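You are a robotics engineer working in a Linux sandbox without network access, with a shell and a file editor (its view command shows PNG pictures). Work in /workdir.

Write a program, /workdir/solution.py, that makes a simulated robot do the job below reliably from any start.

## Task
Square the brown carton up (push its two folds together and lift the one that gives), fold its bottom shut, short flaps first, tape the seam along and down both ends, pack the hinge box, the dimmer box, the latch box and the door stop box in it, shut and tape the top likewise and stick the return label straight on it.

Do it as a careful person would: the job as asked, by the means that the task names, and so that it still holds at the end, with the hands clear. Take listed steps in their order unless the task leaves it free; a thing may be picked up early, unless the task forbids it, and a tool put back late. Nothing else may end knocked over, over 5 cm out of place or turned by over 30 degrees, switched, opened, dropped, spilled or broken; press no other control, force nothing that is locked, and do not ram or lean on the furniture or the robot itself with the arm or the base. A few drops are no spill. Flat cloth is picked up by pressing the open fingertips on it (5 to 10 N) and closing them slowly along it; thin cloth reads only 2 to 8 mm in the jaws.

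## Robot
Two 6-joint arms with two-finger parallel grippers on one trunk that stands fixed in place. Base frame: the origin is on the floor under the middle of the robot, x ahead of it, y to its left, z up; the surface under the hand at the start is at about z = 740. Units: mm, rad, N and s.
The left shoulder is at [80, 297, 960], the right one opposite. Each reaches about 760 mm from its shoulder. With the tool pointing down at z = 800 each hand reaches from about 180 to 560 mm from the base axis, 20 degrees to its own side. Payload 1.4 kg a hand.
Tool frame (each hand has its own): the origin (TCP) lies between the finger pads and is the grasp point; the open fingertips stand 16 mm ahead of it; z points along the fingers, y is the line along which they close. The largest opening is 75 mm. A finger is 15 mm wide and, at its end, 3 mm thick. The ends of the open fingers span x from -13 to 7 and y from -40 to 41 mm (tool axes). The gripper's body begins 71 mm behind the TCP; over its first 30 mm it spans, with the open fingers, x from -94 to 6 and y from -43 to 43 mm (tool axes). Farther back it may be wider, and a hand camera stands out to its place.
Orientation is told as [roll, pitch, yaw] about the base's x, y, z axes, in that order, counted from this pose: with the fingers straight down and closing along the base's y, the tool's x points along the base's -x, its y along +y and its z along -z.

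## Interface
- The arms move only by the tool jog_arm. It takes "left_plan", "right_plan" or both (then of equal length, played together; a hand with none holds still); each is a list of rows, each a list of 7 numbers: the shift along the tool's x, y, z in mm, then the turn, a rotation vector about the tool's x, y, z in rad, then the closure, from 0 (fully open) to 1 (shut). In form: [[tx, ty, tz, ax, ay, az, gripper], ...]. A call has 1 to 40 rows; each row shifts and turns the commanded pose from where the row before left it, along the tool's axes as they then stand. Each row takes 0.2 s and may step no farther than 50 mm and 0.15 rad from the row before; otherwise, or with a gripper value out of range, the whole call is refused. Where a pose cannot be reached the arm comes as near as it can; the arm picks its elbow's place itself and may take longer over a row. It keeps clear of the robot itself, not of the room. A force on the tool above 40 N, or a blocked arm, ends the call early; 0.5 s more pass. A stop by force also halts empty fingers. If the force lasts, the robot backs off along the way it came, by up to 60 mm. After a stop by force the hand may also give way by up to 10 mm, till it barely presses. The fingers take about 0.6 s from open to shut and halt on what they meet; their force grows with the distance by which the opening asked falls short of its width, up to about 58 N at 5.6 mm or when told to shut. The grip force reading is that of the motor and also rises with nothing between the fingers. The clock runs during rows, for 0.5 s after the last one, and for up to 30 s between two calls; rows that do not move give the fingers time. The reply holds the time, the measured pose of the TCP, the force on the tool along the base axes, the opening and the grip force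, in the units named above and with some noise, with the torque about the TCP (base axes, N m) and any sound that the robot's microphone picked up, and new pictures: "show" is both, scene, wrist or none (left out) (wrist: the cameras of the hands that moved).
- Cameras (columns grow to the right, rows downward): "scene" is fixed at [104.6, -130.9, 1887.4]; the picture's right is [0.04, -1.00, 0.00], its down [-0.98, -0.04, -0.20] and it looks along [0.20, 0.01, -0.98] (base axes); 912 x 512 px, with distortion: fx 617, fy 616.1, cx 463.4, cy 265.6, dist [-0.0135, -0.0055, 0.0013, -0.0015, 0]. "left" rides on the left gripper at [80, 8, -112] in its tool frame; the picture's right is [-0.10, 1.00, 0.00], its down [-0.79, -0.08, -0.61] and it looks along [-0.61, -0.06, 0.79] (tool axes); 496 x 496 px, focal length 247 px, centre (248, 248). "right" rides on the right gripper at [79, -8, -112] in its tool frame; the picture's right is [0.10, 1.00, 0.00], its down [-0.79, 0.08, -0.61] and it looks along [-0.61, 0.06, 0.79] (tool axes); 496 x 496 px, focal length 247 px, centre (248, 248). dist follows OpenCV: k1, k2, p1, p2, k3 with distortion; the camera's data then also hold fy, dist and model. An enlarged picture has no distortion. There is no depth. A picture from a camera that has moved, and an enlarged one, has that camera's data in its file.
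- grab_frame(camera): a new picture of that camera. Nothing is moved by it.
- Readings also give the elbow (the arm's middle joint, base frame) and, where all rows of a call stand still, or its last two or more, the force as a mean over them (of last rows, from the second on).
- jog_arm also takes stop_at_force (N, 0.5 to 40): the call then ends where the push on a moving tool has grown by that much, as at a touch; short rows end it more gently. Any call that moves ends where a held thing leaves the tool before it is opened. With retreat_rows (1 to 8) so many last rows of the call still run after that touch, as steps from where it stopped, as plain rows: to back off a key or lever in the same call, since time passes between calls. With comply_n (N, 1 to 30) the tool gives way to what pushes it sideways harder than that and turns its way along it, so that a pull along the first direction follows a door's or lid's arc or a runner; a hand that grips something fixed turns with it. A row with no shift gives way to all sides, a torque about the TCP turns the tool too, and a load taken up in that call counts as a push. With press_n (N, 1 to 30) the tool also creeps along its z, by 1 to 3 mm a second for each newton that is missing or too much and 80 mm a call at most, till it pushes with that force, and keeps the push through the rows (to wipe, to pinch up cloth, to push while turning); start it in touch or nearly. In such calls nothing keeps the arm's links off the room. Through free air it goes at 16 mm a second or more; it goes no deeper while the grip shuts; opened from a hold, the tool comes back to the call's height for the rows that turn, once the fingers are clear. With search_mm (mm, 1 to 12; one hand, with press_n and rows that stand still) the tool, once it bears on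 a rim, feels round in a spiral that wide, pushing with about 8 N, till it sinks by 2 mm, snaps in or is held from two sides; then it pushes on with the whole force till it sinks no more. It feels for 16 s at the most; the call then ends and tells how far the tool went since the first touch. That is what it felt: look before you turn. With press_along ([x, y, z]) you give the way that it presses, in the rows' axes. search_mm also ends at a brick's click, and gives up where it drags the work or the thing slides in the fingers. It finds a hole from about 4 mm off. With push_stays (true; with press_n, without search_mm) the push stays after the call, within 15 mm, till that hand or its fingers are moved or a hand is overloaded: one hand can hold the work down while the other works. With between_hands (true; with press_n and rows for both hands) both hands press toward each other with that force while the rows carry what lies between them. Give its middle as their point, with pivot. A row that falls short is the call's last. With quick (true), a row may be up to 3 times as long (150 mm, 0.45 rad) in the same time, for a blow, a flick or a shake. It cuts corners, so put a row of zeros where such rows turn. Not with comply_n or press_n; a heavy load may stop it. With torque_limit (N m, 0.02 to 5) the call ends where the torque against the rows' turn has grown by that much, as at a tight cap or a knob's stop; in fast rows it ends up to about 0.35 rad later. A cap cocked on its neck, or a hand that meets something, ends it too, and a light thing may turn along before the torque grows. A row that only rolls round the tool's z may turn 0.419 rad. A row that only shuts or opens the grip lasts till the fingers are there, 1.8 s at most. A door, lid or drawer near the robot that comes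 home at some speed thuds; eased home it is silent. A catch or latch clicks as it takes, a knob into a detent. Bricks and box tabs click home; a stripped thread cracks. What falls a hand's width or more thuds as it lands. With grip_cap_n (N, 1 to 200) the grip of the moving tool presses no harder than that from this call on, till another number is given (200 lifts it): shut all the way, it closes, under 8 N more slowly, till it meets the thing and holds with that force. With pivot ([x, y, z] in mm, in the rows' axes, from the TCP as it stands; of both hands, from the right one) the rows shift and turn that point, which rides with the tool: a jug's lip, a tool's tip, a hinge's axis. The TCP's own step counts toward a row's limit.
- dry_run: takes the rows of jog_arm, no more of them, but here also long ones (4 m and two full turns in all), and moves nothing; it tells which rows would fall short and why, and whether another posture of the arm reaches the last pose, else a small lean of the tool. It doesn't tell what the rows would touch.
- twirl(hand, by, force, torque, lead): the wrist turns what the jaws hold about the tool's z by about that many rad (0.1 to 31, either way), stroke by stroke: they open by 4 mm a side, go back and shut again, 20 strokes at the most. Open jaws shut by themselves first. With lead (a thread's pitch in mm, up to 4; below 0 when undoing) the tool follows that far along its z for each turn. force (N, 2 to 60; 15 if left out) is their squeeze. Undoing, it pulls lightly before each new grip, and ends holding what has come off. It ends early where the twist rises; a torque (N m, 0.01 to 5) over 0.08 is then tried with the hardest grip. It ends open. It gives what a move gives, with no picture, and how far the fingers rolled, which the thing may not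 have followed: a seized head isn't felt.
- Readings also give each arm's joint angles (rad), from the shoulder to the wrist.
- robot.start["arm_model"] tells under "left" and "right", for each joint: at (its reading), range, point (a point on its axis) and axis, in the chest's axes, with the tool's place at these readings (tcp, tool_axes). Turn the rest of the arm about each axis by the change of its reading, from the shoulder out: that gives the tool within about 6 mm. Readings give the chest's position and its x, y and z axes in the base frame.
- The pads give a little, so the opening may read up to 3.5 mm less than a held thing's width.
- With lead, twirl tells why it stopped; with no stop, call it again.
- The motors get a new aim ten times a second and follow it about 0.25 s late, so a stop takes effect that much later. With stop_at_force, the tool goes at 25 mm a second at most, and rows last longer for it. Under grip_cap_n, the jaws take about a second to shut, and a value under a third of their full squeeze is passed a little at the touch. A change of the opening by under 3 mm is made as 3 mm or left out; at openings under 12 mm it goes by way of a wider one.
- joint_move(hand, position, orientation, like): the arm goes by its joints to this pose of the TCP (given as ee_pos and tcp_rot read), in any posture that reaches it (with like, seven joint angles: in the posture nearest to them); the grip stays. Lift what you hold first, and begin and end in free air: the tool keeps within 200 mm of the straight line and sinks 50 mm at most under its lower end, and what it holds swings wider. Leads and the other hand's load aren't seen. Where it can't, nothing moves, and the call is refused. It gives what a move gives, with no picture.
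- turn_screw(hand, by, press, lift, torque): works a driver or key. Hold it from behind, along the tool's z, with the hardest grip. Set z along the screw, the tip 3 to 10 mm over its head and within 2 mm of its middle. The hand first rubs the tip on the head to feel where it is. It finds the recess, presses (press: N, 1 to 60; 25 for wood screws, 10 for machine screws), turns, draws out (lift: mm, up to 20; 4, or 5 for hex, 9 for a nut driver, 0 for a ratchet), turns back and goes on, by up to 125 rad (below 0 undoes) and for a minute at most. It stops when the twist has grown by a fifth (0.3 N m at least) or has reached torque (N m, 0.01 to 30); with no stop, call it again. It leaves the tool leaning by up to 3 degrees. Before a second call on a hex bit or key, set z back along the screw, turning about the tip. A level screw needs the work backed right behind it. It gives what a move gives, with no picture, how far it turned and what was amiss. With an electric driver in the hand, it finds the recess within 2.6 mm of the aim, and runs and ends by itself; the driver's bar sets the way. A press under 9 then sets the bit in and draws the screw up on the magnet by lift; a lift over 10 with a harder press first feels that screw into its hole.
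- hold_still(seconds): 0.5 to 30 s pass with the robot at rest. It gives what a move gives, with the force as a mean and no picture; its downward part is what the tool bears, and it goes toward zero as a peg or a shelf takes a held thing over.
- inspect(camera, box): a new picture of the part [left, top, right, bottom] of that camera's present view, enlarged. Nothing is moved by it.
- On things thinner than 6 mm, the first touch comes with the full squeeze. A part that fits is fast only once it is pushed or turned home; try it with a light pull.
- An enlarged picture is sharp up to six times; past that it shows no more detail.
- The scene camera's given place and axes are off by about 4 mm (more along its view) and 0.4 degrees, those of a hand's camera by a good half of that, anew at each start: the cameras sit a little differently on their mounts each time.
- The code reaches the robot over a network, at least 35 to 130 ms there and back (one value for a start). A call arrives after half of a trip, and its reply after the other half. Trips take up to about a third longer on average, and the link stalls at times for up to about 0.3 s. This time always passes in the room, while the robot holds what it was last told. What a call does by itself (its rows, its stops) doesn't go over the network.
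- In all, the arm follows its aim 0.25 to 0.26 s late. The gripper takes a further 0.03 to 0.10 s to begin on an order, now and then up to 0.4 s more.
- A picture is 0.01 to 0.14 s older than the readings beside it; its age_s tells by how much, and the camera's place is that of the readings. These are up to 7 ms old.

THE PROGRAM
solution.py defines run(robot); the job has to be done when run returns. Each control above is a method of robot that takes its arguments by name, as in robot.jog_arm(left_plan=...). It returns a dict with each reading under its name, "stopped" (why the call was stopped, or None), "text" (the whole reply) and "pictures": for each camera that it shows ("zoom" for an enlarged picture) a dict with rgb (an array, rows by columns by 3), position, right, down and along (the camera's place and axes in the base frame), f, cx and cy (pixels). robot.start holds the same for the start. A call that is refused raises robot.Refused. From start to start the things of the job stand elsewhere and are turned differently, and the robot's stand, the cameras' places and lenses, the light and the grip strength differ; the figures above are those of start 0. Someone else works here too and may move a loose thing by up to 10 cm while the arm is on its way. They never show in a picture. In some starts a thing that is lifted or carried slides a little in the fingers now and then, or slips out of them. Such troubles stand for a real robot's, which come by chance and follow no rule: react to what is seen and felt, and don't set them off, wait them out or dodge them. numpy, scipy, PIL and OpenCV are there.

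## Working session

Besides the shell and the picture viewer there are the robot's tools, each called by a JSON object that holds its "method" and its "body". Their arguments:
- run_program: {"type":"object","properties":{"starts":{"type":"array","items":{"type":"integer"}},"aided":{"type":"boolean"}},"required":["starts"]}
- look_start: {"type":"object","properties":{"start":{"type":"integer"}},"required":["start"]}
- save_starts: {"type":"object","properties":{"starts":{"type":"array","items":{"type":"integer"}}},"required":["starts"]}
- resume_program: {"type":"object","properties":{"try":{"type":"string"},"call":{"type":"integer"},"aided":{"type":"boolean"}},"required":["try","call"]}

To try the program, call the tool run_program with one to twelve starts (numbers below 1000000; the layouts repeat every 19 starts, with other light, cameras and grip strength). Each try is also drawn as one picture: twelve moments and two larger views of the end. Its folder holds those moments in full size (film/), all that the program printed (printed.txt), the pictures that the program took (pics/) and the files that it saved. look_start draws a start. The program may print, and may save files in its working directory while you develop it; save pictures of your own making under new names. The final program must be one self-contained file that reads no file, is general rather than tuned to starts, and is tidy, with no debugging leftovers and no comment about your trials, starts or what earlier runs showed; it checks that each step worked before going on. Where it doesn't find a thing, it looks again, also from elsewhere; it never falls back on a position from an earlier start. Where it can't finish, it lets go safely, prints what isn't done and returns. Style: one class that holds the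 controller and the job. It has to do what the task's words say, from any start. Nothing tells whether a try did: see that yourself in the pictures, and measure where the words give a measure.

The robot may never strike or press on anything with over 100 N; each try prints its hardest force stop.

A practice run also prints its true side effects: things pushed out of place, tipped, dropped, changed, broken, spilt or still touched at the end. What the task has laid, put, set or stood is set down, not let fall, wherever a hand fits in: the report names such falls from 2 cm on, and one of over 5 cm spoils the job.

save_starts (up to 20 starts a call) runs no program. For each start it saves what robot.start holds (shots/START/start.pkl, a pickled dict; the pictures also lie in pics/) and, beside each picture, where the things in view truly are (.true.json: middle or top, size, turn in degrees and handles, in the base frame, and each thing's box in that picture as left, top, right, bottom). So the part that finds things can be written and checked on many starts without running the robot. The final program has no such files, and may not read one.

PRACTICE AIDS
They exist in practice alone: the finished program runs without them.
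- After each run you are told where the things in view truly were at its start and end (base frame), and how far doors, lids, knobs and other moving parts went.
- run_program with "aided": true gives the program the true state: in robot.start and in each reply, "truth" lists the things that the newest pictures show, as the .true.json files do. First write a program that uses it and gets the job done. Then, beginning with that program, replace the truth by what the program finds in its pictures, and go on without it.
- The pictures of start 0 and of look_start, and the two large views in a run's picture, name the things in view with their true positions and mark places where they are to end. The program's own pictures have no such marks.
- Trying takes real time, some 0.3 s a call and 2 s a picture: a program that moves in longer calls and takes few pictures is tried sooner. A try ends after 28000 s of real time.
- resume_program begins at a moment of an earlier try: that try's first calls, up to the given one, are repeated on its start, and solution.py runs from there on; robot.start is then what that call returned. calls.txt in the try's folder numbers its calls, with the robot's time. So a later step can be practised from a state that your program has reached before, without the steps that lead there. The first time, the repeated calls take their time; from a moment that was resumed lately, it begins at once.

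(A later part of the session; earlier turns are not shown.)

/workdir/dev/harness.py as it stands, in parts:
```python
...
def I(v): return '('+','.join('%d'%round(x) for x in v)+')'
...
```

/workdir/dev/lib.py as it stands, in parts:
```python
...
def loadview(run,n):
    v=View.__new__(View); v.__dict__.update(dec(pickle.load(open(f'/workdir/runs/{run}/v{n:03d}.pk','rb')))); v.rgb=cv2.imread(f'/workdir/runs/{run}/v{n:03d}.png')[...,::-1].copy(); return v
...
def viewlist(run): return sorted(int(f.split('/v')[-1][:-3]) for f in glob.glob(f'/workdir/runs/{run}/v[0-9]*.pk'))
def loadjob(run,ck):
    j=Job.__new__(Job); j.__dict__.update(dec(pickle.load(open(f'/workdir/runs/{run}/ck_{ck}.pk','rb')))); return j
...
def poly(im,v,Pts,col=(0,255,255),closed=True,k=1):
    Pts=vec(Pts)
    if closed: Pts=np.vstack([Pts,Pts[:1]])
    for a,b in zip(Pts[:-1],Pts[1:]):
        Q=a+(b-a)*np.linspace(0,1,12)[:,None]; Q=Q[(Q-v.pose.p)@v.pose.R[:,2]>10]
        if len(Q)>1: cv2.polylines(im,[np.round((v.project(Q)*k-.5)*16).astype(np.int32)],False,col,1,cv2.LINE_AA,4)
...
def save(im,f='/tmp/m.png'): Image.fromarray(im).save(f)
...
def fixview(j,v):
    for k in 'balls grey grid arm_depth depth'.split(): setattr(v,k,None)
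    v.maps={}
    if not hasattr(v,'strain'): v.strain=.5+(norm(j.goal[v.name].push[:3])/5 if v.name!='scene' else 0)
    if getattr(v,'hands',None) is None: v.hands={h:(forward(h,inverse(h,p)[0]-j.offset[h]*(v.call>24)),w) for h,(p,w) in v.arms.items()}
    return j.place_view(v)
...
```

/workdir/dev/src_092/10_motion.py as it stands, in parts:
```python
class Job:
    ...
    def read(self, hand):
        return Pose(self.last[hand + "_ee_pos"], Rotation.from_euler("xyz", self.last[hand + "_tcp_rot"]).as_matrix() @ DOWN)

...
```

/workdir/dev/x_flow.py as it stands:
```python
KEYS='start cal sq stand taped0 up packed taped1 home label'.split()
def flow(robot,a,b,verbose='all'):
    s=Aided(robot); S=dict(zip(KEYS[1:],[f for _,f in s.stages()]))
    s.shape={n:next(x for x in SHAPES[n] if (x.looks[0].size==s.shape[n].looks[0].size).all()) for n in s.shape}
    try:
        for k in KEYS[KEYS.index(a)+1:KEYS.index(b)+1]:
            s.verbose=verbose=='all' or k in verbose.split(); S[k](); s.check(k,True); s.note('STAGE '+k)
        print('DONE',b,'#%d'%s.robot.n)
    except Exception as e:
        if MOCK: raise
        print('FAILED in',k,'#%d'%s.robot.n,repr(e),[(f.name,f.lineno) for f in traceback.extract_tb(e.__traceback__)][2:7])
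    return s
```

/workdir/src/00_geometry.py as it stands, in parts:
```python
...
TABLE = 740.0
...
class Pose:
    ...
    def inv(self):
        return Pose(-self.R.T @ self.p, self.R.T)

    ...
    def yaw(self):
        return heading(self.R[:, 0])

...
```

View /tmp/m.png

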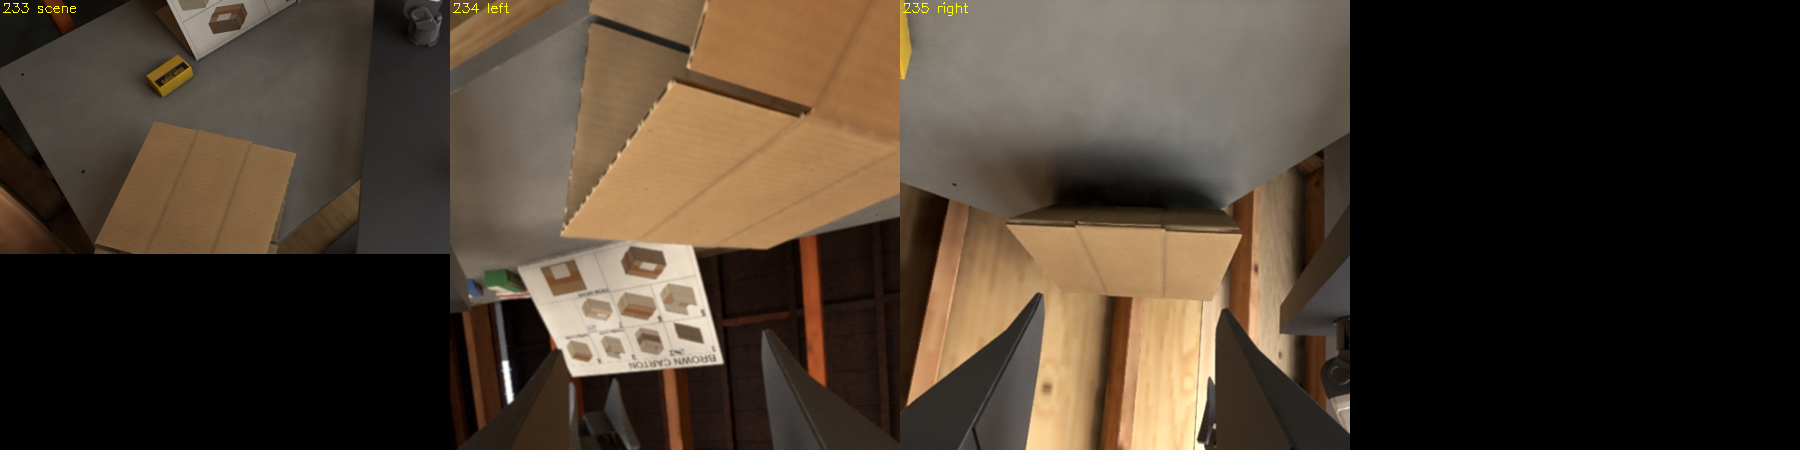

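```bash
cd /workdir && ls runs/097_start18 | grep -E "^[nt](2[0-3])" | tr '\n' ' '; ls runs/097_start18/film; sed -n '220,232p' runs/097_start18/log.txt | sed -E 's/left_ft_torque.*right_ee_pos/ right_ee_pos/; s/right_ft_torque: \[[^]]*\]//; s/right_grasp.*//' | cut -c1-330; cat dev/b.py | head -120
```

```text
t200.pk t203.pk t204.pk t205.pk t233.pk t234.pk t235.pk t237.pk t238.pk t239.pk 00_0s.png
01_20s.png
02_51s.png
03_104s.png
04_127s.png
05_158s.png
06_192s.png
07_234s.png
08_279s.png
09_348s.png
10_422s.png
11_476s.png
#220 jog_arm {'left_plan': 5, 'right_plan': 5} | time: 374.5 left_ee_pos: [451.8, 127.6, 756.5] left_tcp_rot: [-0.867, -0.218, 0.083] left_force: [-2.8, 0.3, 0.3]  right_ee_pos: [384.6, -75.4, 932.7] right_tcp_rot: [0.546, -0.571, -0.492] right_force: [3.0, 1.7, 2.6]  right_grip_width: 39.7 
#221 jog_arm {'left_plan': 3} | time: 375.7 left_ee_pos: [455.0, 160.7, 790.0] left_tcp_rot: [-0.853, -0.199, 0.098] left_force: [0.0, -0.7, -3.1]  right_ee_pos: [389.7, -71.8, 937.1] right_tcp_rot: [0.579, -0.583, -0.511] right_force: [0.8, -0.8, 0.4]  right_grip_width: 39.7 
#222 jog_arm {'left_plan': 10} | time: 378.4 left_ee_pos: [309.2, 305.4, 985.6] left_tcp_rot: [-0.119, -0.962, -1.115] left_force: [0.5, -1.5, -0.1]  right_ee_pos: [387.9, -72.0, 937.2] right_tcp_rot: [0.578, -0.576, -0.51] right_force: [-0.2, -0.8, 0.4]  right_grip_width: 39.7 
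#223 jog_arm {'right_plan': 2} | time: 379.4 left_ee_pos: [309.2, 305.3, 985.6] left_tcp_rot: [-0.119, -0.962, -1.115] left_force: [-0.5, -0.2, 0.1]  right_ee_pos: [385.7, -61.4, 918.1] right_tcp_rot: [0.497, -0.558, -0.468] right_force: [-0.6, -2.1, 0.3]  right_grip_width: 39.7 
#224 jog_arm {'right_plan': 2} | time: 380.5 left_ee_pos: [309.2, 305.3, 985.6] left_tcp_rot: [-0.119, -0.962, -1.115] left_force: [0.8, -0.3, 0.9]  right_ee_pos: [390.0, -37.8, 914.4] right_tcp_rot: [0.525, -0.555, -0.48] right_force: [-2.7, -2.6, 0.0]  right_grip_width: 39.7 
#225 jog_arm {'right_plan': 2} | time: 381.5 left_ee_pos: [309.2, 305.3, 985.6] left_tcp_rot: [-0.119, -0.962, -1.115] left_force: [0.8, -0.8, 0.0]  right_ee_pos: [399.9, -15.5, 913.4] right_tcp_rot: [0.562, -0.566, -0.492] right_force: [2.6, 1.0, 0.6]  right_grip_width: 39.7 
#226 jog_arm {'right_plan': 2} | time: 382.5 left_ee_pos: [309.2, 305.3, 985.6] left_tcp_rot: [-0.119, -0.962, -1.115] left_force: [1.3, 0.4, 0.8]  right_ee_pos: [404.5, -2.8, 902.4] right_tcp_rot: [0.564, -0.569, -0.496] right_force: [-1.6, -2.4, -0.2]  right_grip_width: 39.7 
#227 jog_arm {'right_plan': 2} | time: 383.6 left_ee_pos: [309.2, 305.3, 985.6] left_tcp_rot: [-0.119, -0.962, -1.115] left_force: [0.1, 0.0, 0.2]  right_ee_pos: [404.7, 2.5, 887.4] right_tcp_rot: [0.551, -0.56, -0.492] right_force: [-1.1, -3.1, -0.5]  right_grip_width: 39.7 
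#228 jog_arm {'right_plan': 3} | time: 384.8 left_ee_pos: [309.2, 305.3, 985.6] left_tcp_rot: [-0.119, -0.962, -1.115] left_force: [1.1, -0.5, 0.8] left_mean force: [0.45, -0.51, 0.54]  right_ee_pos: [401.5, 5.7, 883.3] right_tcp_rot: [0.545, -0.555, -0.485] right_force: [-0.5, -1.6, 0.1] right_mean force: [-1.68, -2.76, 0.08]  
#229 jog_arm {'right_plan': 16} | time: 388.7 left_ee_pos: [309.2, 305.3, 985.6] left_tcp_rot: [-0.119, -0.962, -1.115] left_force: [0.8, 0.2, -0.1]  right_ee_pos: [374.9, -136.4, 942.2] right_tcp_rot: [0.555, -0.587, -0.499] right_force: [-0.8, 1.4, -0.3]  right_grip_width: 39.7 
#230 jog_arm {'right_plan': 3} | time: 389.9 left_ee_pos: [309.2, 305.3, 985.6] left_tcp_rot: [-0.119, -0.962, -1.115] left_force: [0.1, 0.4, 1.1]  right_ee_pos: [371.7, -137.6, 985.6] right_tcp_rot: [0.552, -0.587, -0.497] right_force: [-0.4, -0.8, -2.7]  right_grip_width: 39.7 
#231 jog_arm {'left_plan': 2} | time: 391.0 left_ee_pos: [272.2, 282.1, 986.9] left_tcp_rot: [-0.128, -0.984, -1.044] left_force: [0.5, -2.4, -1.2]  right_ee_pos: [371.7, -137.5, 985.5] right_tcp_rot: [0.552, -0.587, -0.497] right_force: [-0.3, 0.6, -1.0]  right_grip_width: 39.7 
#232 jog_arm {'right_plan': 14} | time: 394.4 left_ee_pos: [272.2, 282.0, 986.8] left_tcp_rot: [-0.128, -0.984, -1.044] left_force: [0.9, 0.0, 0.2]  right_ee_pos: [344.6, -233.1, 1026.4] right_tcp_rot: [-0.12, -0.762, 1.395] right_force: [0.4, -0.1, 0.4]  right_grip_width: 74.6 
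#!/usr/bin/env python3
"""b.py exp.py [checkpoint.pk]  -> /workdir/solution.py (dev build)"""
import sys,glob,base64,zlib,ast,pickle
src=''.join(open(f).read() for f in sorted(glob.glob('/workdir/src/[0-8]*.py')))
st=base64.b64encode(zlib.compress(open(sys.argv[2],'rb').read())).decode() if len(sys.argv)>2 else ''
out=src+open('/workdir/dev/harness.py').read()+open('/workdir/dev/x_common.py').read()+open('/workdir/dev/x_aided.py').read()+open('/workdir/dev/x_flow.py').read()+'STATE=%r\n'%st+open(sys.argv[1]).read()
ast.parse(out); open('/workdir/solution.py','w').write(out)
if st: print('resume at call',pickle.load(open(sys.argv[2],'rb'))['ncall'])
if st and '-n' not in sys.argv:
    import subprocess; sys.stdout.flush(); subprocess.run(['python3','/workdir/dev/mock.py']+sys.argv[2:])
```

```bash
cd /workdir && for f in runs/0[7-9]*/notes.txt; do awk -v f=$(basename $(dirname $f)) '/ open 100/{o=$0; sub(/.* open 100.0 /,"",o)} / bend 108/{b=$0; sub(/.*\|r/,"",b); w=1} w&&/carton #/{c=$0; sub(/.*carton #[0-9]* /,"",c); sub(/ \(0,0.*/,"",c); print f, o, "||", b, "||", c; w=0}' $f; done | sed -E 's/ w[0-9]+//g' | cut -c1-200 | tail -60
```

```text
082_start16 248.7 |l e(-1,-4,3) P(0,-3,2) |r e(-2,1,0) P(-1,1,-4) ||  e(-4,1,-3) P(0,1,-4) || (425,41,5) sq81 sc22 err(-12,-3,-1,0)
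082_start17 251.2 |l e(0,-1,2) P(1,-2,1) |r e(-3,0,-2) P(0,2,-4) ||  e(-4,-4,-1) P(0,1,-4) || (450,42,10) sq82 sc63 err(1,6,1,0)
082_start2 250.6 |l e(-3,-5,5) P(0,-3,2) |r e(0,-1,3) P(-1,0,-4) ||  e(-1,2,0) P(0,1,-4) || (491,103,-6) sq80 sc26 err(-5,-3,0,-1)
082_start3 254.5 |l e(1,-1,3) P(0,-2,2) |r e(0,-1,1) P(0,1,-2) ||  e(-17,-7,-19) P(0,1,-4) || (422,140,3) sq32 sc79 err(-14,5,1,0)
082_start3 253.5 |l e(-1,-1,1) P(1,-3,1) |r e(-1,0,0) P(0,1,-3) ||  e(-3,0,0) P(0,1,-4) || (428,46,3) sq79 sc33 err(-13,6,1,0)
082_start8 254.8 |l e(-2,-1,0) P(0,-3,1) |r e(-1,-1,-1) P(1,2,-3) ||  e(-15,-10,-16) P(0,1,-4) || (354,138,1) sq34 sc82 err(-2,0,0,0)
082_start8 255.8 |l e(-1,-1,-1) P(1,-3,0) |r e(-2,-2,-1) P(0,1,-3) ||  e(-2,1,0) P(0,1,-4) || (356,46,2) sq77 sc18 err(-2,3,0,0)
082_start9 253.0 |l e(0,-2,0) P(2,-4,-1) |r e(-3,1,1) P(-1,1,-4) ||  e(-7,1,-2) P(0,1,-4) || (422,42,18) sq83 sc13 err(-20,1,0,0)
083_start15 249.5 |l e(0,-3,3) P(0,-3,2) |r e(-3,0,-2) P(-1,1,-3) ||  e(-5,0,-4) P(0,1,-4) || (497,43,-1) sq80 sc25 err(-8,-4,0,0)
083_start16 248.1 |l e(-1,-4,3) P(0,-4,1) |r e(-2,3,0) P(-1,1,-4) ||  e(-4,2,-2) P(0,1,-4) || (424,42,5) sq82 sc21 err(-12,-3,-1,0)
083_start17 254.8 |l e(0,-1,-2) P(1,-3,1) |r e(-1,0,-2) P(1,2,-4) ||  e(-3,-1,-2) P(0,1,-4) || (459,40,9) sq82 sc66 err(1,5,1,0)
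083_start2 249.0 |l e(-2,-5,4) P(0,-3,2) |r e(0,0,2) P(-1,0,-4) ||  e(-2,4,-1) P(0,1,-4) || (507,103,-2) sq81 sc28 err(-5,-2,0,-1)
083_start3 255.1 |l e(0,0,1) P(1,-3,1) |r e(-1,0,1) P(0,1,-2) ||  e(-2,0,0) P(0,1,-4) || (429,46,1) sq78 sc34 err(-12,6,1,0)
083_start8 252.9 |l e(-2,-2,0) P(0,-2,1) |r e(-1,0,-1) P(1,2,-3) ||  e(-2,-1,0) P(0,1,-4) || (359,47,0) sq77 sc30 err(-2,3,0,0)
083_start9 246.6 |l e(0,-6,3) P(1,-4,1) |r e(-5,2,1) P(-1,1,-4) ||  e(-6,0,-2) P(0,1,-4) || (422,41,18) sq83 sc13 err(-20,2,0,0)
085_start15 248.2 |l e(0,-4,3) P(0,-3,1) |r e(-4,1,-2) P(0,1,-4) ||  e(-6,0,-4) P(0,1,-4) || (497,43,-1) sq80 sc27 err(-8,-3,0,0)
085_start17 251.5 |l e(0,-2,3) P(0,-2,2) |r e(-2,-1,-1) P(0,2,-3) ||  e(-4,-4,-1) P(0,1,-4) || (458,43,9) sq81 sc69 err(1,6,1,0)
085_start2 251.5 |l e(-1,-4,5) P(0,-4,2) |r e(0,-1,3) P(-1,1,-4) ||  e(-1,2,0) P(0,1,-4) || (508,105,-1) sq80 sc25 err(-6,-4,0,-1)
085_start5 251.8 |l e(-2,-3,4) P(0,-3,2) |r e(-1,0,2) P(-1,0,-4) ||  e(-2,2,-1) P(0,1,-4) || (439,67,-10) sq82 sc12 err(-3,2,1,0)
086_start15 248.7 |l e(-1,-5,3) P(0,-2,2) |r e(-5,0,-2) P(-1,0,-3) ||  e(-6,2,-5) P(0,1,-4) || (498,42,-1) sq81 sc23 err(-8,-3,0,0)
086_start17 252.6 |l e(0,-2,1) P(1,-3,1) |r e(-2,0,-1) P(0,2,-4) ||  e(-3,-3,-1) P(0,1,-4) || (450,41,10) sq82 sc62 err(1,6,1,0)
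086_start2 250.6 |l e(-1,-4,7) P(0,-4,2) |r e(-1,-1,4) P(-1,0,-4) ||  e(-2,2,1) P(0,1,-4) || (511,106,-2) sq81 sc26 err(-5,-3,0,-1)
086_start5 252.1 |l e(-2,-3,2) P(0,-4,1) |r e(-1,0,2) P(-1,0,-4) ||  e(-1,4,-1) P(0,1,-4) || (436,68,-10) sq83 sc17 err(-3,2,1,0)
087_start19 256.4 |l e(0,0,-1) P(1,-4,0) |r e(0,-1,1) P(0,2,-3) ||  e(-1,-1,1) P(0,1,-4) || (376,45,6) sq79 sc18 err(-12,0,0,0)
087_start20 252.7 |l e(1,-1,-1) P(2,-4,-1) |r e(-2,1,-1) P(0,1,-4) ||  e(-4,-1,-4) P(0,1,-4) || (400,45,15) sq82 sc43 err(0,-12,-2,0)
087_start21 250.2 |l e(1,-3,7) P(0,-3,2) |r e(0,-1,1) P(-1,1,-3) ||  e(-2,1,-1) P(0,1,-4) || (506,107,-4) sq80 sc16 err(-5,-4,0,-1)
087_start22 254.8 |l e(0,-1,0) P(0,-2,1) |r e(-1,0,1) P(0,1,-1) ||  e(-15,-8,-18) P(0,1,-4) || (445,141,-1) sq34 sc80 err(-14,1,0,1)
087_start22 253.6 |l e(-2,-2,1) P(0,-3,1) |r e(-1,-1,0) P(-1,0,-2) ||  e(-2,2,-1) P(0,1,-4) || (443,43,0) sq80 sc35 err(-13,3,0,0)
087_start23 251.7 |l e(1,-2,2) P(1,-3,1) |r e(-3,-2,-4) P(-1,1,-4) ||  e(-6,0,-8) P(0,1,-4) || (497,50,7) sq79 sc21 err(0,0,0,0)
087_start24 251.4 |l e(-2,-4,3) P(-1,-3,2) |r e(-1,-1,1) P(-1,0,-3) ||  e(-2,2,-3) P(0,1,-4) || (444,67,-9) sq82 sc12 err(-2,1,0,0)
087_start25 249.7 |l e(-2,-4,2) P(0,-3,2) |r e(-3,1,-1) P(-1,1,-4) ||  e(-5,0,-3) P(0,1,-4) || (385,41,-1) sq82 sc22 err(-6,-8,-1,0)
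087_start26 250.5 |l e(0,-3,4) P(0,-2,2) |r e(-1,0,0) P(0,1,-3) ||  e(-2,1,-1) P(0,1,-4) || (437,43,-8) sq81 sc32 err(-11,3,1,0)
087_start27 252.5 |l e(-1,-2,1) P(0,-2,2) |r e(-2,0,-1) P(0,1,-2) ||  e(-2,0,0) P(0,1,-4) || (360,46,-2) sq76 sc33 err(1,2,0,-1)
087_start28 246.3 |l e(0,-6,4) P(0,-3,3) |r e(-5,2,1) P(-2,0,-4) ||  e(-8,3,-3) P(0,1,-4) || (435,42,17) sq83 sc39 err(-19,5,0,0)
088_start24 250.5 |l e(-1,-4,4) P(0,-3,2) |r e(-1,-1,1) P(-1,0,-3) ||  e(-2,2,-2) P(0,1,-4) || (443,67,-9) sq82 sc13 err(-3,1,0,0)
088_start28 249.2 |l e(1,-5,3) P(1,-3,1) |r e(-3,1,2) P(-1,1,-4) ||  e(-6,3,-2) P(0,1,-4) || (425,43,17) sq83 sc41 err(-18,5,0,0)
088_start29 252.9 |l e(-1,-1,1) P(0,-3,1) |r e(-1,0,-2) P(1,2,-4) ||  e(-2,-3,-2) P(0,1,-4) || (390,45,-4) sq80 sc15 err(-1,7,1,-1)
088_start31 252.3 |l e(-1,-2,1) P(0,-3,2) |r e(-1,0,-1) P(-1,1,-2) ||  e(-2,1,-3) P(0,1,-4) || (402,41,-5) sq80 sc48 err(-1,-6,-1,-1)
088_start32 251.6 |l e(-1,-2,0) P(1,-3,0) |r e(-2,2,0) P(0,1,-4) ||  e(-4,2,-2) P(0,1,-4) || (418,43,4) sq82 sc49 err(-4,-5,-1,0)
088_start33 253.7 |l e(1,0,3) P(0,-2,2) |r e(0,1,2) P(0,1,-4) ||  e(-2,2,1) P(0,1,-4) || (442,114,6) sq81 sc44 err(3,-21,-3,0)
088_start34 251.2 |l e(-1,-3,1) P(1,-3,1) |r e(-4,0,-2) P(0,1,-3) ||  e(-5,0,-4) P(0,1,-4) || (496,44,0) sq81 sc16 err(-8,-5,-1,0)
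088_start35 251.3 |l e(0,-3,3) P(0,-3,1) |r e(-2,1,2) P(-1,1,-3) ||  e(-4,5,-1) P(0,1,-4) || (428,44,6) sq81 sc42 err(-12,-1,-1,0)
088_start36 251.4 |l e(0,-3,2) P(0,-2,2) |r e(-2,-2,-2) P(0,2,-3) ||  e(-3,-1,1) P(0,1,-4) || (450,48,10) sq78 sc45 err(2,6,1,1)
090_start24 252.4 |l e(-2,-4,3) P(0,-3,2) |r e(-1,-2,1) P(-1,0,-4) ||  e(-2,2,-2) P(0,1,-4) || (442,68,-9) sq81 sc14 err(-3,1,0,0)
090_start28 248.2 |l e(-1,-5,3) P(1,-4,2) |r e(-4,2,1) P(-1,1,-4) ||  e(-7,2,-2) P(0,1,-4) || (431,43,15) sq84 sc39 err(-19,4,0,0)
090_start31 250.7 |l e(-3,-3,2) P(0,-3,2) |r e(-2,1,-1) P(0,1,-3) ||  e(-4,-1,-2) P(0,1,-4) || (409,42,-6) sq79 sc50 err(-1,-6,-1,-1)
090_start34 249.6 |l e(-1,-4,2) P(0,-3,1) |r e(-4,0,-2) P(0,1,-4) ||  e(-5,0,-5) P(0,1,-4) || (498,41,-2) sq81 sc17 err(-7,-6,-1,0)
090_start38 253.0 |l e(0,-1,0) P(1,-4,0) |r e(-1,1,1) P(0,1,-3) ||  e(-2,1,0) P(0,1,-4) || (378,42,5) sq80 sc-9 err(-12,0,0,0)
090_start39 250.2 |l e(1,-2,1) P(2,-4,0) |r e(-3,2,0) P(-1,1,-4) ||  e(-5,0,-3) P(0,1,-4) || (396,43,14) sq83 sc48 err(0,-13,-2,0)
090_start40 253.2 |l e(-1,-3,5) P(0,-3,2) |r e(-1,-2,3) P(0,1,-3) ||  e(-3,2,0) P(0,1,-4) || (504,107,-4) sq80 sc26 err(-5,-3,0,-1)
090_start41 253.0 |l e(0,-1,2) P(0,-2,2) |r e(0,0,0) P(1,2,-3) ||  e(-2,0,0) P(0,1,-4) || (440,48,0) sq79 sc32 err(-11,4,0,0)
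091_start40 253.2 |l e(-1,-2,4) P(0,-4,2) |r e(-2,-1,3) P(-1,1,-3) ||  e(-3,3,0) P(0,1,-4) || (501,108,-5) sq80 sc27 err(-6,-3,0,-1)
091_start42 248.4 |l e(3,-3,4) P(2,-3,1) |r e(-3,-1,-2) P(-1,0,-4) ||  e(-8,1,-7) P(0,1,-4) || (516,57,26) sq80 sc8 err(0,0,0,0)
091_start43 250.8 |l e(-2,-5,3) P(-1,-3,2) |r e(0,-1,1) P(-1,1,-4) ||  e(-2,1,-3) P(0,1,-4) || (444,69,-10) sq81 sc9 err(-3,2,0,0)
091_start44 250.6 |l e(-2,-4,3) P(0,-3,3) |r e(-3,-1,-1) P(-1,1,-4) ||  e(-4,-1,-3) P(0,1,-4) || (387,42,-4) sq82 sc40 err(-6,-10,-2,0)
091_start45 252.3 |l e(-1,-2,0) P(0,-4,0) |r e(-1,2,1) P(0,1,-3) ||  e(-3,2,-3) P(0,1,-4) || (444,43,-4) sq82 sc35 err(-11,5,1,0)
091_start46 252.7 |l e(0,-2,3) P(0,-2,2) |r e(0,-1,1) P(0,1,-3) ||  e(-2,-2,0) P(0,1,-4) || (361,42,0) sq81 sc6 err(0,3,0,0)
091_start47 250.8 |l e(1,-3,1) P(2,-4,0) |r e(-3,1,1) P(-1,1,-4) ||  e(-7,0,-2) P(0,1,-4) || (429,42,17) sq83 sc23 err(-20,2,0,0)
091_start48 252.2 |l e(-2,-2,1) P(0,-3,1) |r e(-1,0,-1) P(0,1,-4) ||  e(-3,0,-2) P(0,1,-4) || (389,41,-4) sq81 sc22 err(-1,5,1,0)
097_start18 255.4 |l e(-1,0,-1) P(0,-2,0) |r e(-1,-1,-3) P(1,2,-2) ||  e(-6,-9,-11) P(0,1,-4) || (457,204,-10) sq35 sc50 err(12,-28,-3,-2)
```

```bash
cd /workdir && cat dev/lib.py | head -80; cat dev/mc.sh dev/m2.sh; cat dev/synth.py
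```

```text
import glob,sys,json
exec(''.join(open(f).read() for f in sorted(glob.glob('/workdir/src/[0-8]*.py')))+open('/workdir/dev/harness.py').read())
def loadview(run,n):
    v=View.__new__(View); v.__dict__.update(dec(pickle.load(open(f'/workdir/runs/{run}/v{n:03d}.pk','rb')))); v.rgb=cv2.imread(f'/workdir/runs/{run}/v{n:03d}.png')[...,::-1].copy(); return v
def loadtruth(run,n): return {t['name'].replace('brown carton ',''):t for t in pickle.load(open(f'/workdir/runs/{run}/t{n:03d}.pk','rb')) or []}
def viewlist(run): return sorted(int(f.split('/v')[-1][:-3]) for f in glob.glob(f'/workdir/runs/{run}/v[0-9]*.pk'))
def loadjob(run,ck):
    j=Job.__new__(Job); j.__dict__.update(dec(pickle.load(open(f'/workdir/runs/{run}/ck_{ck}.pk','rb')))); return j
def alltruth(s):
    T={}
    for c in ('scene','left','right'):
        for t in json.load(open(f'/workdir/shots/{s%19}/pics/000_{c}.true.json'))['things']: T[t['name'].replace('brown carton ','')]=t
    return T
def poly(im,v,Pts,col=(0,255,255),closed=True,k=1):
    Pts=vec(Pts)
    if closed: Pts=np.vstack([Pts,Pts[:1]])
    for a,b in zip(Pts[:-1],Pts[1:]):
        Q=a+(b-a)*np.linspace(0,1,12)[:,None]; Q=Q[(Q-v.pose.p)@v.pose.R[:,2]>10]
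        if len(Q)>1: cv2.polylines(im,[np.round((v.project(Q)*k-.5)*16).astype(np.int32)],False,col,1,cv2.LINE_AA,4)
def rect(v,o,ex,ey,xr,yr,sc,grid=None):
    X,Y=np.meshgrid(np.arange(xr[0],xr[1],1/sc),np.arange(yr[1],yr[0],-1/sc))
    im=v.sample(v.project(vec(o)+X[...,None]*vec(ex)+Y[...,None]*vec(ey)),v.rgb)
    if grid:
        g=im.copy()
        for x in range(int(np.ceil(xr[0]/grid)*grid),int(xr[1]),grid):
            u=int((x-xr[0])*sc); cv2.line(g,(u,0),(u,g.shape[0]),(0,255,255),1); cv2.putText(im,str(x),(u+2,12),0,.35,(255,255,0),1)
        for y in range(int(np.ceil(yr[0]/grid)*grid),int(yr[1]),grid):
            w=int((yr[1]-y)*sc); cv2.line(g,(0,w),(g.shape[1],w),(0,255,255),1); cv2.putText(im,str(y),(2,w-2),0,.35,(255,255,0),1)
        im=cv2.addWeighted(im,.75,g,.25,0)
    return im
def save(im,f='/tmp/m.png'): Image.fromarray(im).save(f)
def tile(ims,cols,w=None):
    if w: ims=[cv2.resize(i,(w,int(i.shape[0]*w/i.shape[1])),interpolation=cv2.INTER_AREA) for i in ims]
    h=max(i.shape[0] for i in ims);w=max(i.shape[1] for i in ims)
    ims=[np.pad(i,((0,h-i.shape[0]),(0,w-i.shape[1]),(0,0))) for i in ims]; ims+=[ims[0]*0]*(-len(ims)%cols)
    save(np.vstack([np.hstack(ims[i:i+cols]) for i in range(0,len(ims),cols)]))
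exec(open('/workdir/dev/x_common.py').read())
def draw(im,v,parts,col=(0,255,255),k=1):
    e=edge_points(parts); P_=np.einsum("nij,nj->ni", vec([b.pose.R for b in parts])[e[0]], e[1]) + vec([b.pose.p for b in parts])[e[0]]
    for u in v.project(P_[v.outline(parts,e,3)[0]]): cv2.circle(im,tuple(np.int32((u*k-.5)*16).tolist()),24,col,-1,cv2.LINE_AA,4)
def fixview(j,v):
    for k in 'balls grey grid arm_depth depth'.split(): setattr(v,k,None)
    v.maps={}
    if not hasattr(v,'strain'): v.strain=.5+(norm(j.goal[v.name].push[:3])/5 if v.name!='scene' else 0)
    if getattr(v,'hands',None) is None: v.hands={h:(forward(h,inverse(h,p)[0]-j.offset[h]*(v.call>24)),w) for h,(p,w) in v.arms.items()}
    return j.place_view(v)
def surveyed(run):
    j=loadjob(run,'cal'); j.things={}; j.carton=None; j.grey={}; j.held={h:None for h in HANDS}
    V=[loadview(run,n) for n in viewlist(run) if n<=j.ncall]
    for v in V:
        if not hasattr(v,'arms'):
            L=[l for l in open(f'/workdir/runs/{run}/log.txt') if 'left_ee_pos' in l and int(l.split()[0][1:])<=v.call]
            if L:
                g=lambda k:json.loads(re.search(k+r': (\[[^]]*\])',L[-1])[1]); v.arms={h:(Pose(g(h+'_ee_pos'),Rotation.from_euler('xyz',g(h+'_tcp_rot')).as_matrix()@DOWN),0) for h in HANDS}
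    V=[fixview(j,v) for v in V if hasattr(v,'arms')]; j.learn_grey(V); return j,V
def show(v,parts,reach=3,H=496):
    k=H/v.rgb.shape[0]; im=cv2.resize(v.rgb,None,fx=k,fy=k)
    e=edge_points(parts); P_=np.einsum("nij,nj->ni", vec([b.pose.R for b in parts])[e[0]], e[1]) + vec([b.pose.p for b in parts])[e[0]]
    i,out,end,clear,filled=v.outline(parts,e,reach)
    for u,c,f in zip(v.project(P_[i]),clear,filled): cv2.circle(im,tuple(np.int32((u*k-.5)*16).tolist()),32,(0,255,0) if c>.5 else (0,120,255) if f>.5 else (255,0,0),-1,cv2.LINE_AA,4)
    return im
def getviews(j,run,a,b): return [fixview(j,loadview(run,n)) for n in viewlist(run) if a<=n<=b]
def why(j,hand,way,opening,*without):
    for p in way:
        b=j.balls(hand,p,opening); G={n:distance(b,j.blocks(*[m for m in ['table','trunk','carton',*j.things] if m!=n])) for n in ['table','trunk','carton',*j.things] if n not in without}
        n=min(G,key=G.get); print(I(p.p),'room %.0f'%j.room(hand,p),I(np.degrees(inverse(hand,p)[0])),n,'%.0f'%G[n])
def found(L):
    run=[f for f in sorted(glob.glob('/workdir/runs/*/ck_found.pk')) if int(f.split('start')[-1].split('/')[0])%19==int(L)][-1].split('/')[-2]
    j=loadjob(run,'found'); j.note=lambda *a:0; j.plan_spots(); return j
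def mcjob(L,ck):
    j=Job.__new__(Job); j.__dict__.update(dec(pickle.load(open(f'/tmp/mc/{L}/ck_{ck}.pk','rb')))); j.note=lambda *a:0; return j
def recal(run):
    class R: start=pickle.load(open('/workdir/shots/%d/start.pkl'%(int(run.split('start')[1])%19),'rb'))
    j=Job(R); j.note=lambda *a:setattr(j,'noted',a); N=viewlist(run); V=[loadview(run,n) for n in N]
    for h in HANDS:
        v=next(v for v in V if v.name==h); j.mount[h]=v.hands[h][0].inv()@v.told
    print(j.calibrate(V[:15])); V=[fixview(j,v) for v in V]; return j,V
#!/bin/bash
cd /workdir; mkdir -p /tmp/mc
printf '%s\n' $@ | OMP_NUM_THREADS=1 OPENBLAS_NUM_THREADS=1 xargs -P2 -I{} sh -c 'timeout 400 python3 dev/mc.py {} > /tmp/mc/{}.txt 2>&1 || echo "== {} FAIL timeout" >> /tmp/mc/{}.txt'
for l in $@; do cat /tmp/mc/$l.txt; done > /tmp/mc/all.txt
grep -vE '^== [0-9]+ ok [0-9]+s cpu[0-9]+ $' /tmp/mc/all.txt | sed 's/ box//g; s/While //g; s/ the / /g; s/ did not succeed//g' | cut -c1-${W:-230}; echo "ok: $(grep -c '^== [0-9]* ok' /tmp/mc/all.txt) of $#"
#!/bin/bash
# mock on two cores
cd /workdir; L=(${@:-0 1 2 3 4 5 6 7 8 9 10 11 12 13 14 15 16 17})
printf '%s\n' ${L[@]} | OMP_NUM_THREADS=1 OPENBLAS_NUM_THREADS=1 xargs -P2 -I{} sh -c 'python3 dev/mockall.py {} > /tmp/mock_{}.txt 2>&1'
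for l in ${L[@]}; do cat /tmp/mock_$l.txt; done | sed -E "s/ +/ /g; s/ 740\. ?//g; s/\.[0-9]?//g; s/ box//g; s/'//g; s/shift //g" | cut -c1-330
def synth(seed):
    """a made-up layout: spots, true table polygon, offsets. seeds >= 5000: robot turned"""
    g=np.random.default_rng(seed); U=g.uniform
    if 4000<=seed<5000:
        A=dict(zip(SHAPES,[(475,-476,-43),(59,-480,-41),(-12,-621,-43),(347,65,46),(461,-278,34),(417,6,79),(578,-145,43),(276,-171,-43)]))
        G=Pose((*g.normal(0,8,2),0),rz(g.normal(0,1))) if seed>4000 else Pose()
        A={n:G@spot_at(*p) for n,p in A.items()}
        return A,np.float32(A['leaflet'](vec([(-530,-680,0),(-530,570,0),(120,570,0),(120,-680,0)]))[:,:2]),{h:(seed>4000)*g.normal(0,1,6)*np.radians([1,.5,.5,1.8,1.8,2]) for h in HANDS}
    while True:
        F=spot_at(U(665,860),U(-40,195),np.clip(g.normal(0,5),-12,12))
        if seed>=5000: F=Pose(R=rz(-U(15,47) if seed<6000 else U(15,45)))@spot_at(U(665,780),U(-40,120),0)
        k=0 if U()<.3 else 1; T=lambda a,b: k*(U(a,b) if U()<.6 else g.triangular(a,0,b))
        loc=lambda x,y,a: F@Pose((x,y,0),rz(a))
        S={'leaflet':F,'gun':loc(-274+T(-40,90),-295+T(-95,95),1+T(-19,19)),'label':loc(-230+T(-190,70),-438+T(-135,50),T(-33,33))}
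        cart=loc(-329+T(-125,115),85+T(-80,80),T(-11,11))
        B=lambda n,s: SHAPES[n][0].blocks(s)
        def gap(n,s,others): return distance(np.vstack([b.balls(4,14) for b in B(n,s)]),[b for m,t in others.items() if m!=n for b in B(m,t)])
        A={**S,'carton':cart}
        if min(gap(n,A[n],A) for n in ('gun','label'))<8: continue
        rs=vec(60,-300,TABLE)
        if not(225<norm(cart.p[:2])<600 and cart.p[0]>220 and cart.p[1]<280 and norm(S['gun'].p-rs)<560 and norm(S['label'].p-rs)<600): continue
        for n in BOXES:
            for _ in range(300):
                s=loc(U(-525,-5),U(30,490) if U()<.35 else U(220,450),U(-90,90))
                if min(norm(s.p-BASE['left']),norm(s.p-rs))<715 and (s.p[0]>185 or seed>=5000) and gap(n,s,A)>14: A[n]=s; break
        if len(A)==8: break
    A={n:A[n] for n in SHAPES}
    C=F.inv()(np.vstack([b.corners() for n in A for b in B(n,A[n])]))
    x0,y0,y1=C[:,0].min()-U(8,50),C[:,1].min()-U(10,200),C[:,1].max()+U(15,200)
    table=F(vec([(x0,y0,0),(x0,y1,0),(C[:,0].max()+U(0,60),y1,0),(C[:,0].max()+30,y0,0)]))[:,:2]
    return A,np.float32(table),{h:g.normal(0,1,6)*np.radians([1,.5,.5,1.8,1.8,2]) for h in HANDS}
def sketch(j,table=None,zone=True,extra=()):
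    im=np.full((560,800,3),255,np.uint8); P=lambda p: np.int32(np.c_[400-p[:,1]*.5,490-p[:,0]*.5])
    if table is not None: cv2.fillPoly(im,[P(table)],(225,225,225))
    if hasattr(j,'table'): cv2.polylines(im,[P(j.table.reshape(-1,2))],True,(120,120,120))
    def D(bs,col,t=1):
        for b in bs: cv2.polylines(im,[cv2.convexHull(P(b.corners()))],True,col,t,cv2.LINE_AA)
    if zone and hasattr(j,'zone'): D(j.zone,(255,190,190))
    D(j.blocks(*[n for n in ['table','carton',*j.things]]),(0,0,0))
    for n,bs in j.things.items(): D(bs,{'hin':(0,0,255),'dim':(0,160,0),'lat':(255,0,0),'doo':(200,170,0)}.get(n[:3],(90,0,120)),2)
    if j.carton: D(j.carton.blocks(),(140,80,20),2)
    D(extra,(0,200,200))
    for s in (1,-1): cv2.circle(im,tuple(P(vec([(60,300*s)]))[0].tolist()),5,(0,0,0),-1)
    return im
def made(seed):
    j=mcjob(9,'first'); A,T,j.offset=synth(seed)
    for n,p in A.items(): j.put(n,p,SHAPES[n][0])
    j.homes=dict(A); j.table=T; return j
```

```bash
cd /workdir && cat src/20_calibration.py | sed -n '95,150p'; cat src/40_turning.py
```

```text
            P = vec([pose.p for pose in poses]) + own[:, 3:]
            a, b = np.einsum("nij,nj->ni", R[first], rays_a), np.einsum("nij,nj->ni", R[second], rays_b)
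            length = norm(P[second] - P[first])[:, None]
            t = (P[second] - P[first]) / length
            normal = np.cross(a, b)
            miss = (normal * t).sum(1)
            lever = np.hypot(norm(np.cross(b, t)), norm(np.cross(t, a))) + 1e-6
            weight = (lever > 0.2) / (1 + (miss / lever / scale) ** 2) / (lever * scale * 2)
            slide = (normal - t * miss[:, None]) / length
            values = np.c_[np.cross(a, np.cross(b, t)), -slide, np.cross(b, np.cross(t, a)), slide] * weight[:, None]
            columns = np.c_[6 * first[:, None] + np.arange(6), 6 * second[:, None] + np.arange(6)]
            J = sparse.csr_matrix((values.ravel(), (np.repeat(np.arange(len(miss)), 12), columns.ravel())),
                                  shape=(len(miss), 6 * n))
            x -= np.linalg.solve(chain.T @ (J.T @ J).toarray() @ chain + np.diag(spread ** -2.0),
                                 chain.T @ (J.T @ (miss * weight)) + x / spread ** 2)
        cameras(x)
        self.goal = {h: self.corrected(h, self.sent[h]) for h in HANDS}
        self.place_view(self.scene)
        good = np.abs(miss / lever) < 0.003
        self.note("calibrated", good.sum(), 100 * good.mean(), *np.degrees([*self.offset.values()]))
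        self.need(good.sum() > 500 and good.mean() > 0.3, "the cameras could not be calibrated")

    @staticmethod
    def lookouts(hand):
        postures = [((230, 430, 1030), (0, -25, 0)), ((400, 400, 940), (-55, -35, 10)), ((330, 170, 1060), (25, -35, -20)),
                    ((400, 150, 910), (65, -5, 0)), ((210, 190, 960), (-25, -25, 25)), ((340, 330, 1010), (15, -10, -30)),
                    ((250, 500, 990), (-20, -10, 0))]
        side = SIDE[hand]
        return [Pose((x, side * y, z), rz(side * yaw) @ rx(side * roll) @ ry(pitch) @ DOWN) for (x, y, z), (yaw, pitch, roll) in postures]

    def survey(self):
        """Look over the table from several postures with both hands, and calibrate on those pictures."""
        views = []
        self.move(**{h: Pose(np.maximum(self.aim(h).p, (-999, -999, 980)), self.aim(h).R) for h in HANDS}, grip=1.0)
        for left, right in zip(*map(self.lookouts, HANDS)):
            self.move(left, right, joints=True, speed=220, spin=40, rest=2)
            views += [self.look(h) for h in HANDS]
        views.append(self.look("scene"))
        self.calibrate(views)
        return views

    def survey_aside(self, views, turn):
        """On a table that is turned the work reaches round to one side. Look there too, and calibrate anew."""
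        hand = "left" if turn > 0 else "right"
        swing = Pose(BASE[hand], rz(1.6 * turn)) @ Pose(-BASE[hand])
        for pose in self.lookouts(hand)[::-1]:
            if self.rate(hand, [swing @ pose], self.blocks(), 0) > 3 and distance(self.balls(hand, swing @ pose), self.things["leaflet"]) > 25:
                self.travel(hand, swing @ pose)
                self.jaws(hand, 0, rest=1)
                views.append(self.look(hand))
        views.append(self.look("scene"))
        self.calibrate(views)


    # ---- turning the carton

    def stand_up(self, spot, height):
        """Take the lying carton by the near flap of its roof and rock it over its far edge onto its far end."""
        carton = self.carton
        foot = vec(-Carton.HALF[0], 0, -height)
        reach = vec(Carton.WIDTH * (sin(carton.square) - 0.5), 0, Carton.LONG + 68) - foot
        poise = np.degrees(np.arctan2(reach[2], reach[0]))
        start = Pose(carton.flap(2)(0, 0, 68), carton.spot.R)
        end = spot @ Pose((foot[0], -Carton.WIDTH / 2 * cos(carton.square), 0))

        def pose(turn, roll, dip, steep, tilt):
            rise = ry(tilt - 90) @ reach
            place = start.toward(end @ Pose((max(rise[0], 0), 0, 0)), np.clip((tilt - 15) / (poise - 15), 0, 1))
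            R = place.R @ ry(np.clip(tilt + 8, dip, steep)) @ pointing(turn, 0, roll)
            bearing = np.interp(tilt, (poise - 22, poise - 10, poise - 3, poise + 2, 80, 90), (0, -11, -11, 8, 8, 0))
            return Pose(np.r_[place.p[:2], TABLE + rise[2] - bearing if tilt else start.p[2]], R).ahead(-7)

        def way(*option):
            return [pose(*option, 0).ahead(-45)] + [pose(*option, t) for t in (0, 25, 42, poise, 75, 90)]

        hand, loose = "right", max(poise + 6, 58)
        options = [(turn, roll, dip, steep) for dip, steep, turn, roll in product((24, 30, 36), (60, 52), (0, 15, -15, 30), (90, -90))]
        option = self.choose(hand, way, options, self.blocks("carton"), 34, enough=8, least=-4, what="standing the carton up")
        self.approach_carton(**{hand: (way(*option)[0], 40)})
        standing = Carton(spot, height, carton.square, carton.upper, carton.lower)
        self.guesses = [standing]
        self.go(hand, pose(*option, 0), speed=60, rest=1)
        self.pinch(hand)
        self.go(hand, [pose(*option, t) for t in np.linspace(5, loose, 12)], speed=80)
        self.note("poised")
        self.go(hand, [pose(*option, t) for t in np.linspace(loose, 80, 4)], speed=70, grip=1 - 15 / 75)
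        self.go(hand, [pose(*option, t) for t in (85, 90)], speed=50, grip=1 - 24 / 75, rest=2)
        self.go(hand, [pose(*option, 90), pose(*option[:3], 48, 90).ahead(-20) + 28 * UP], speed=60, grip=0.4)
        self.carton, self.guesses = standing, [carton]

    def topple(self, spot):
        """Lift the carton by its near upper corners between two fingertips, so that it swings over, and lay it on its far wall."""
        point = vec(-62, 0, 27)
        reach = point - (Carton.HALF[0], 0, -Carton.ON_FLAPS)
        arc = [spot @ Pose(ry(tilt) @ reach - (Carton.ON_FLAPS, 0, 0)) for tilt in (50, 58, 66, 74, 81, 87, 90)]
        first = self.carton.pose @ Pose(point)
        high = Pose(np.r_[first.p[:2], arc[0].p[2] + 10], first.R)

        def goal(hand, cant, lean, axle, gap=0.0, force=0.0, weight=0.0):
            side = SIDE[hand]
            R = axle.R @ rx(-side * cant) @ ry(-lean) @ DOWN
            self.point[hand] = vec(np.clip(lean, -7, 7), side * 37.5, 16)
            touch = axle(0, side * (Carton.HALF[1] + gap), 0)
            return Pose(touch - R @ self.point[hand], R).pushing(axle.R @ vec(0, -side * force, weight / 2), touch)

        def style(hand, leans, *places):
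            return vec(self.choose(hand, lambda *o: [goal(hand, *o, *place) for place in places], product((42, 52), leans),
                                   self.blocks("carton"), 75, enough=10, what="the carton's ends"))

        styles = {h: (style(h, (25, 10, 40, -10, 55, 70), (first + 45 * UP, 15), (first,), (high,)),
                      style(h, (25, 10, -10), (arc[0] + 10 * UP,), (arc[-1],))) for h in HANDS}

        def both(t, *place):
            return {h: goal(h, *(1 - t) * styles[h][0] + t * styles[h][1], *place) for h in HANDS}

        self.approach_carton(**{h: (pose, 75) for h, pose in both(0, first + 45 * UP, 15).items()})
        lying = Carton(spot, None, 90, self.carton.lower[[0, 1, 3, 2]], self.carton.upper[[0, 1, 3, 2]])
        self.guesses = [lying, lying.moved(spot.toward(self.carton.spot, 0.7))]
        self.settle(within=1.5, **both(0, first, 10))
        for force in (0, 4, 9):
            self.firm(**both(0, first, -1, force), free={"left": first.R[:, 1]}, cap=4)
            self.note("clamp", force)
        self.on_track("left", "right")
        for t, axle in ([(0, first.toward(high, t)) for t in (0.2, 0.45, 0.7, 1)]
                        + [(t, high.toward(arc[0] + 10 * UP, t)) for t in np.linspace(0, 1, 7)[1:]] + [(1, axle) for axle in arc]):
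            weight = np.interp(axle.p[2], (arc[0].p[2] - 5, high.p[2]), (1.3, 2.5))
            self.firm(**both(t, axle, -1, 9, weight), free={"left": axle.R[:, 1]}, cap=4)
            self.note("topple", axle.p[2])
            self.on_track("left", "right", within=25)
        self.ease()
        self.move(**{h: [both(1, arc[-1], 18)[h], both(1, arc[-1] + 50 * UP, 18)[h]] for h in HANDS}, speed=60)
        self.carton, self.guesses = lying, [self.carton]
```

```bash
cd /workdir && cat > /tmp/a.py <<'E'
exec(open('/workdir/dev/lib.py').read())
j=loadjob('097_start18','found')
F=j.spots['leaflet']; T=j.table.reshape(-1,2)
print(I(F.p),F.yaw()); print(I(F.inv()(np.c_[T,np.full(len(T),TABLE)]))[:,:2] if False else np.round(F.inv()(np.c_[T,np.full(len(T),TABLE)])[:,:2]).tolist())
V=[fixview(j,loadview('097_start18',n)) for n in viewlist('097_start18') if n<=45]
s=[v for v in V if v.name=='scene'][-1]
im=s.rgb.copy(); poly(im,s,np.c_[T,np.full(len(T),TABLE)])
ims=[im]
for v in V:
    if v.name=='left' and v.call in (3,9,18,21):
        im=v.rgb.copy(); poly(im,v,np.c_[T,np.full(len(T),TABLE)]); ims.append(im)
save(np.hstack([ims[0][:496]]+ims[1:3]))
E
python3 /tmp/a.py; cat dev/mc.py
```

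```text
(440,-483,740) -46.23722740815323
[[95.0, 462.0], [35.0, 462.0], [-45.0, 462.0], [-295.0, 462.0], [-375.0, 462.0], [-435.0, 462.0], [-475.0, 349.0], [-474.0, 254.0], [-468.0, -210.0], [-462.0, -344.0], [-435.0, -538.0], [-385.0, -618.0], [-295.0, -618.0], [-95.0, -618.0], [45.0, -618.0], [95.0, -618.0], [103.0, -210.0], [103.0, 210.0]]
"""kinematic dry run on made-up layouts: mc.py seeds..."""
import sys; ARGS=sys.argv[1:]; sys.argv[1:]=[]
exec(open('/workdir/dev/mockall.py').read()); exec(open('/workdir/dev/synth.py').read())
class M2(M):
    def find_all(s,views):
        global JOB; JOB=s
        for n,p in SP.items(): s.put(n,p,SHAPES[n][0])
        s.learn_grey=lambda v:0; Job.find_all(s,[]); s.offset=OFF; s.goal={h:s.at(h) for h in HANDS}
    def bare(s,views,grid):
        return np.float64([[cv2.pointPolygonTest(TRUE,(float(p[0]),float(p[1])),False) for p in row] for row in grid])
    def find_table(s,views):
        corners, frame = np.vstack([b.corners() for b in s.blocks("table", "trunk")]), s.spots["leaflet"]
        low, high = np.percentile(frame.inv()(corners), (0, 100), 0)
        grid = frame(table_grid(np.arange(low[0] + 40, high[0], 10), np.arange(low[1] - 110, high[1] + 110, 10)) - TABLE * UP)
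        s.table = cv2.convexHull(np.float32(np.vstack([corners, grid[cv2.erode(s.bare(0,grid), np.ones((5, 5))) > 0]])[:, :2]))
    def plan_spots(s):
        try: M.plan_spots(s)
        finally: save(sketch(s,TRUE),'first.png'); s.check('first')
    def give(s,*a): return np.zeros(6)
    def check(s,name,*a): pickle.dump(enc({k:v for k,v in s.__dict__.items() if k not in('robot','learn_grey','last')}|{'last':{k:v for k,v in s.last.items() if k!='pictures'}}),open('ck_%s.pk'%name,'wb'))
    def slide(s,*a,**k): print('!! slide' if a[0]=='carton' else '',a[0]); Job.slide(s,*a,**k)
Aided=M2
def brief(t):
    L=[l.strip() for l in t.splitlines() if '!!' in l or 'While' in l]; R=[l for l in L if l.startswith('!! room')]
    return list(dict.fromkeys(l for l in L if l not in R))+sorted(R,key=lambda l:float(l.split()[3]))[:1]
for L in ARGS:
    SP,TRUE,OFF=synth(int(L)); d='/tmp/mc/%s'%L; os.makedirs(d,exist_ok=True); os.chdir(d); open('notes.txt','w')
    m=Mock(pickle.load(open('/workdir/shots/%d/start.pkl'%(int(L)%18),'rb'))); o=io.StringIO(); t=time.time(); ok='ok'
    try:
        with contextlib.redirect_stdout(o): flow(m,'start',os.environ.get('UPTO','label'),'')
    except Failed as e: ok='FAIL '+str(e)
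    except Exception: ok='FAIL '+''.join(traceback.format_exc().splitlines(True)[-5:]).replace('\n',' |')
    open('out.txt','w').write(o.getvalue()); save(sketch(JOB,TRUE),'last.png'); JOB.check('last')
    print('==',L,ok,'%.0fs cpu%.0f'%(m.state['time'],time.time()-t),' | '.join(brief(o.getvalue())),flush=True)
```

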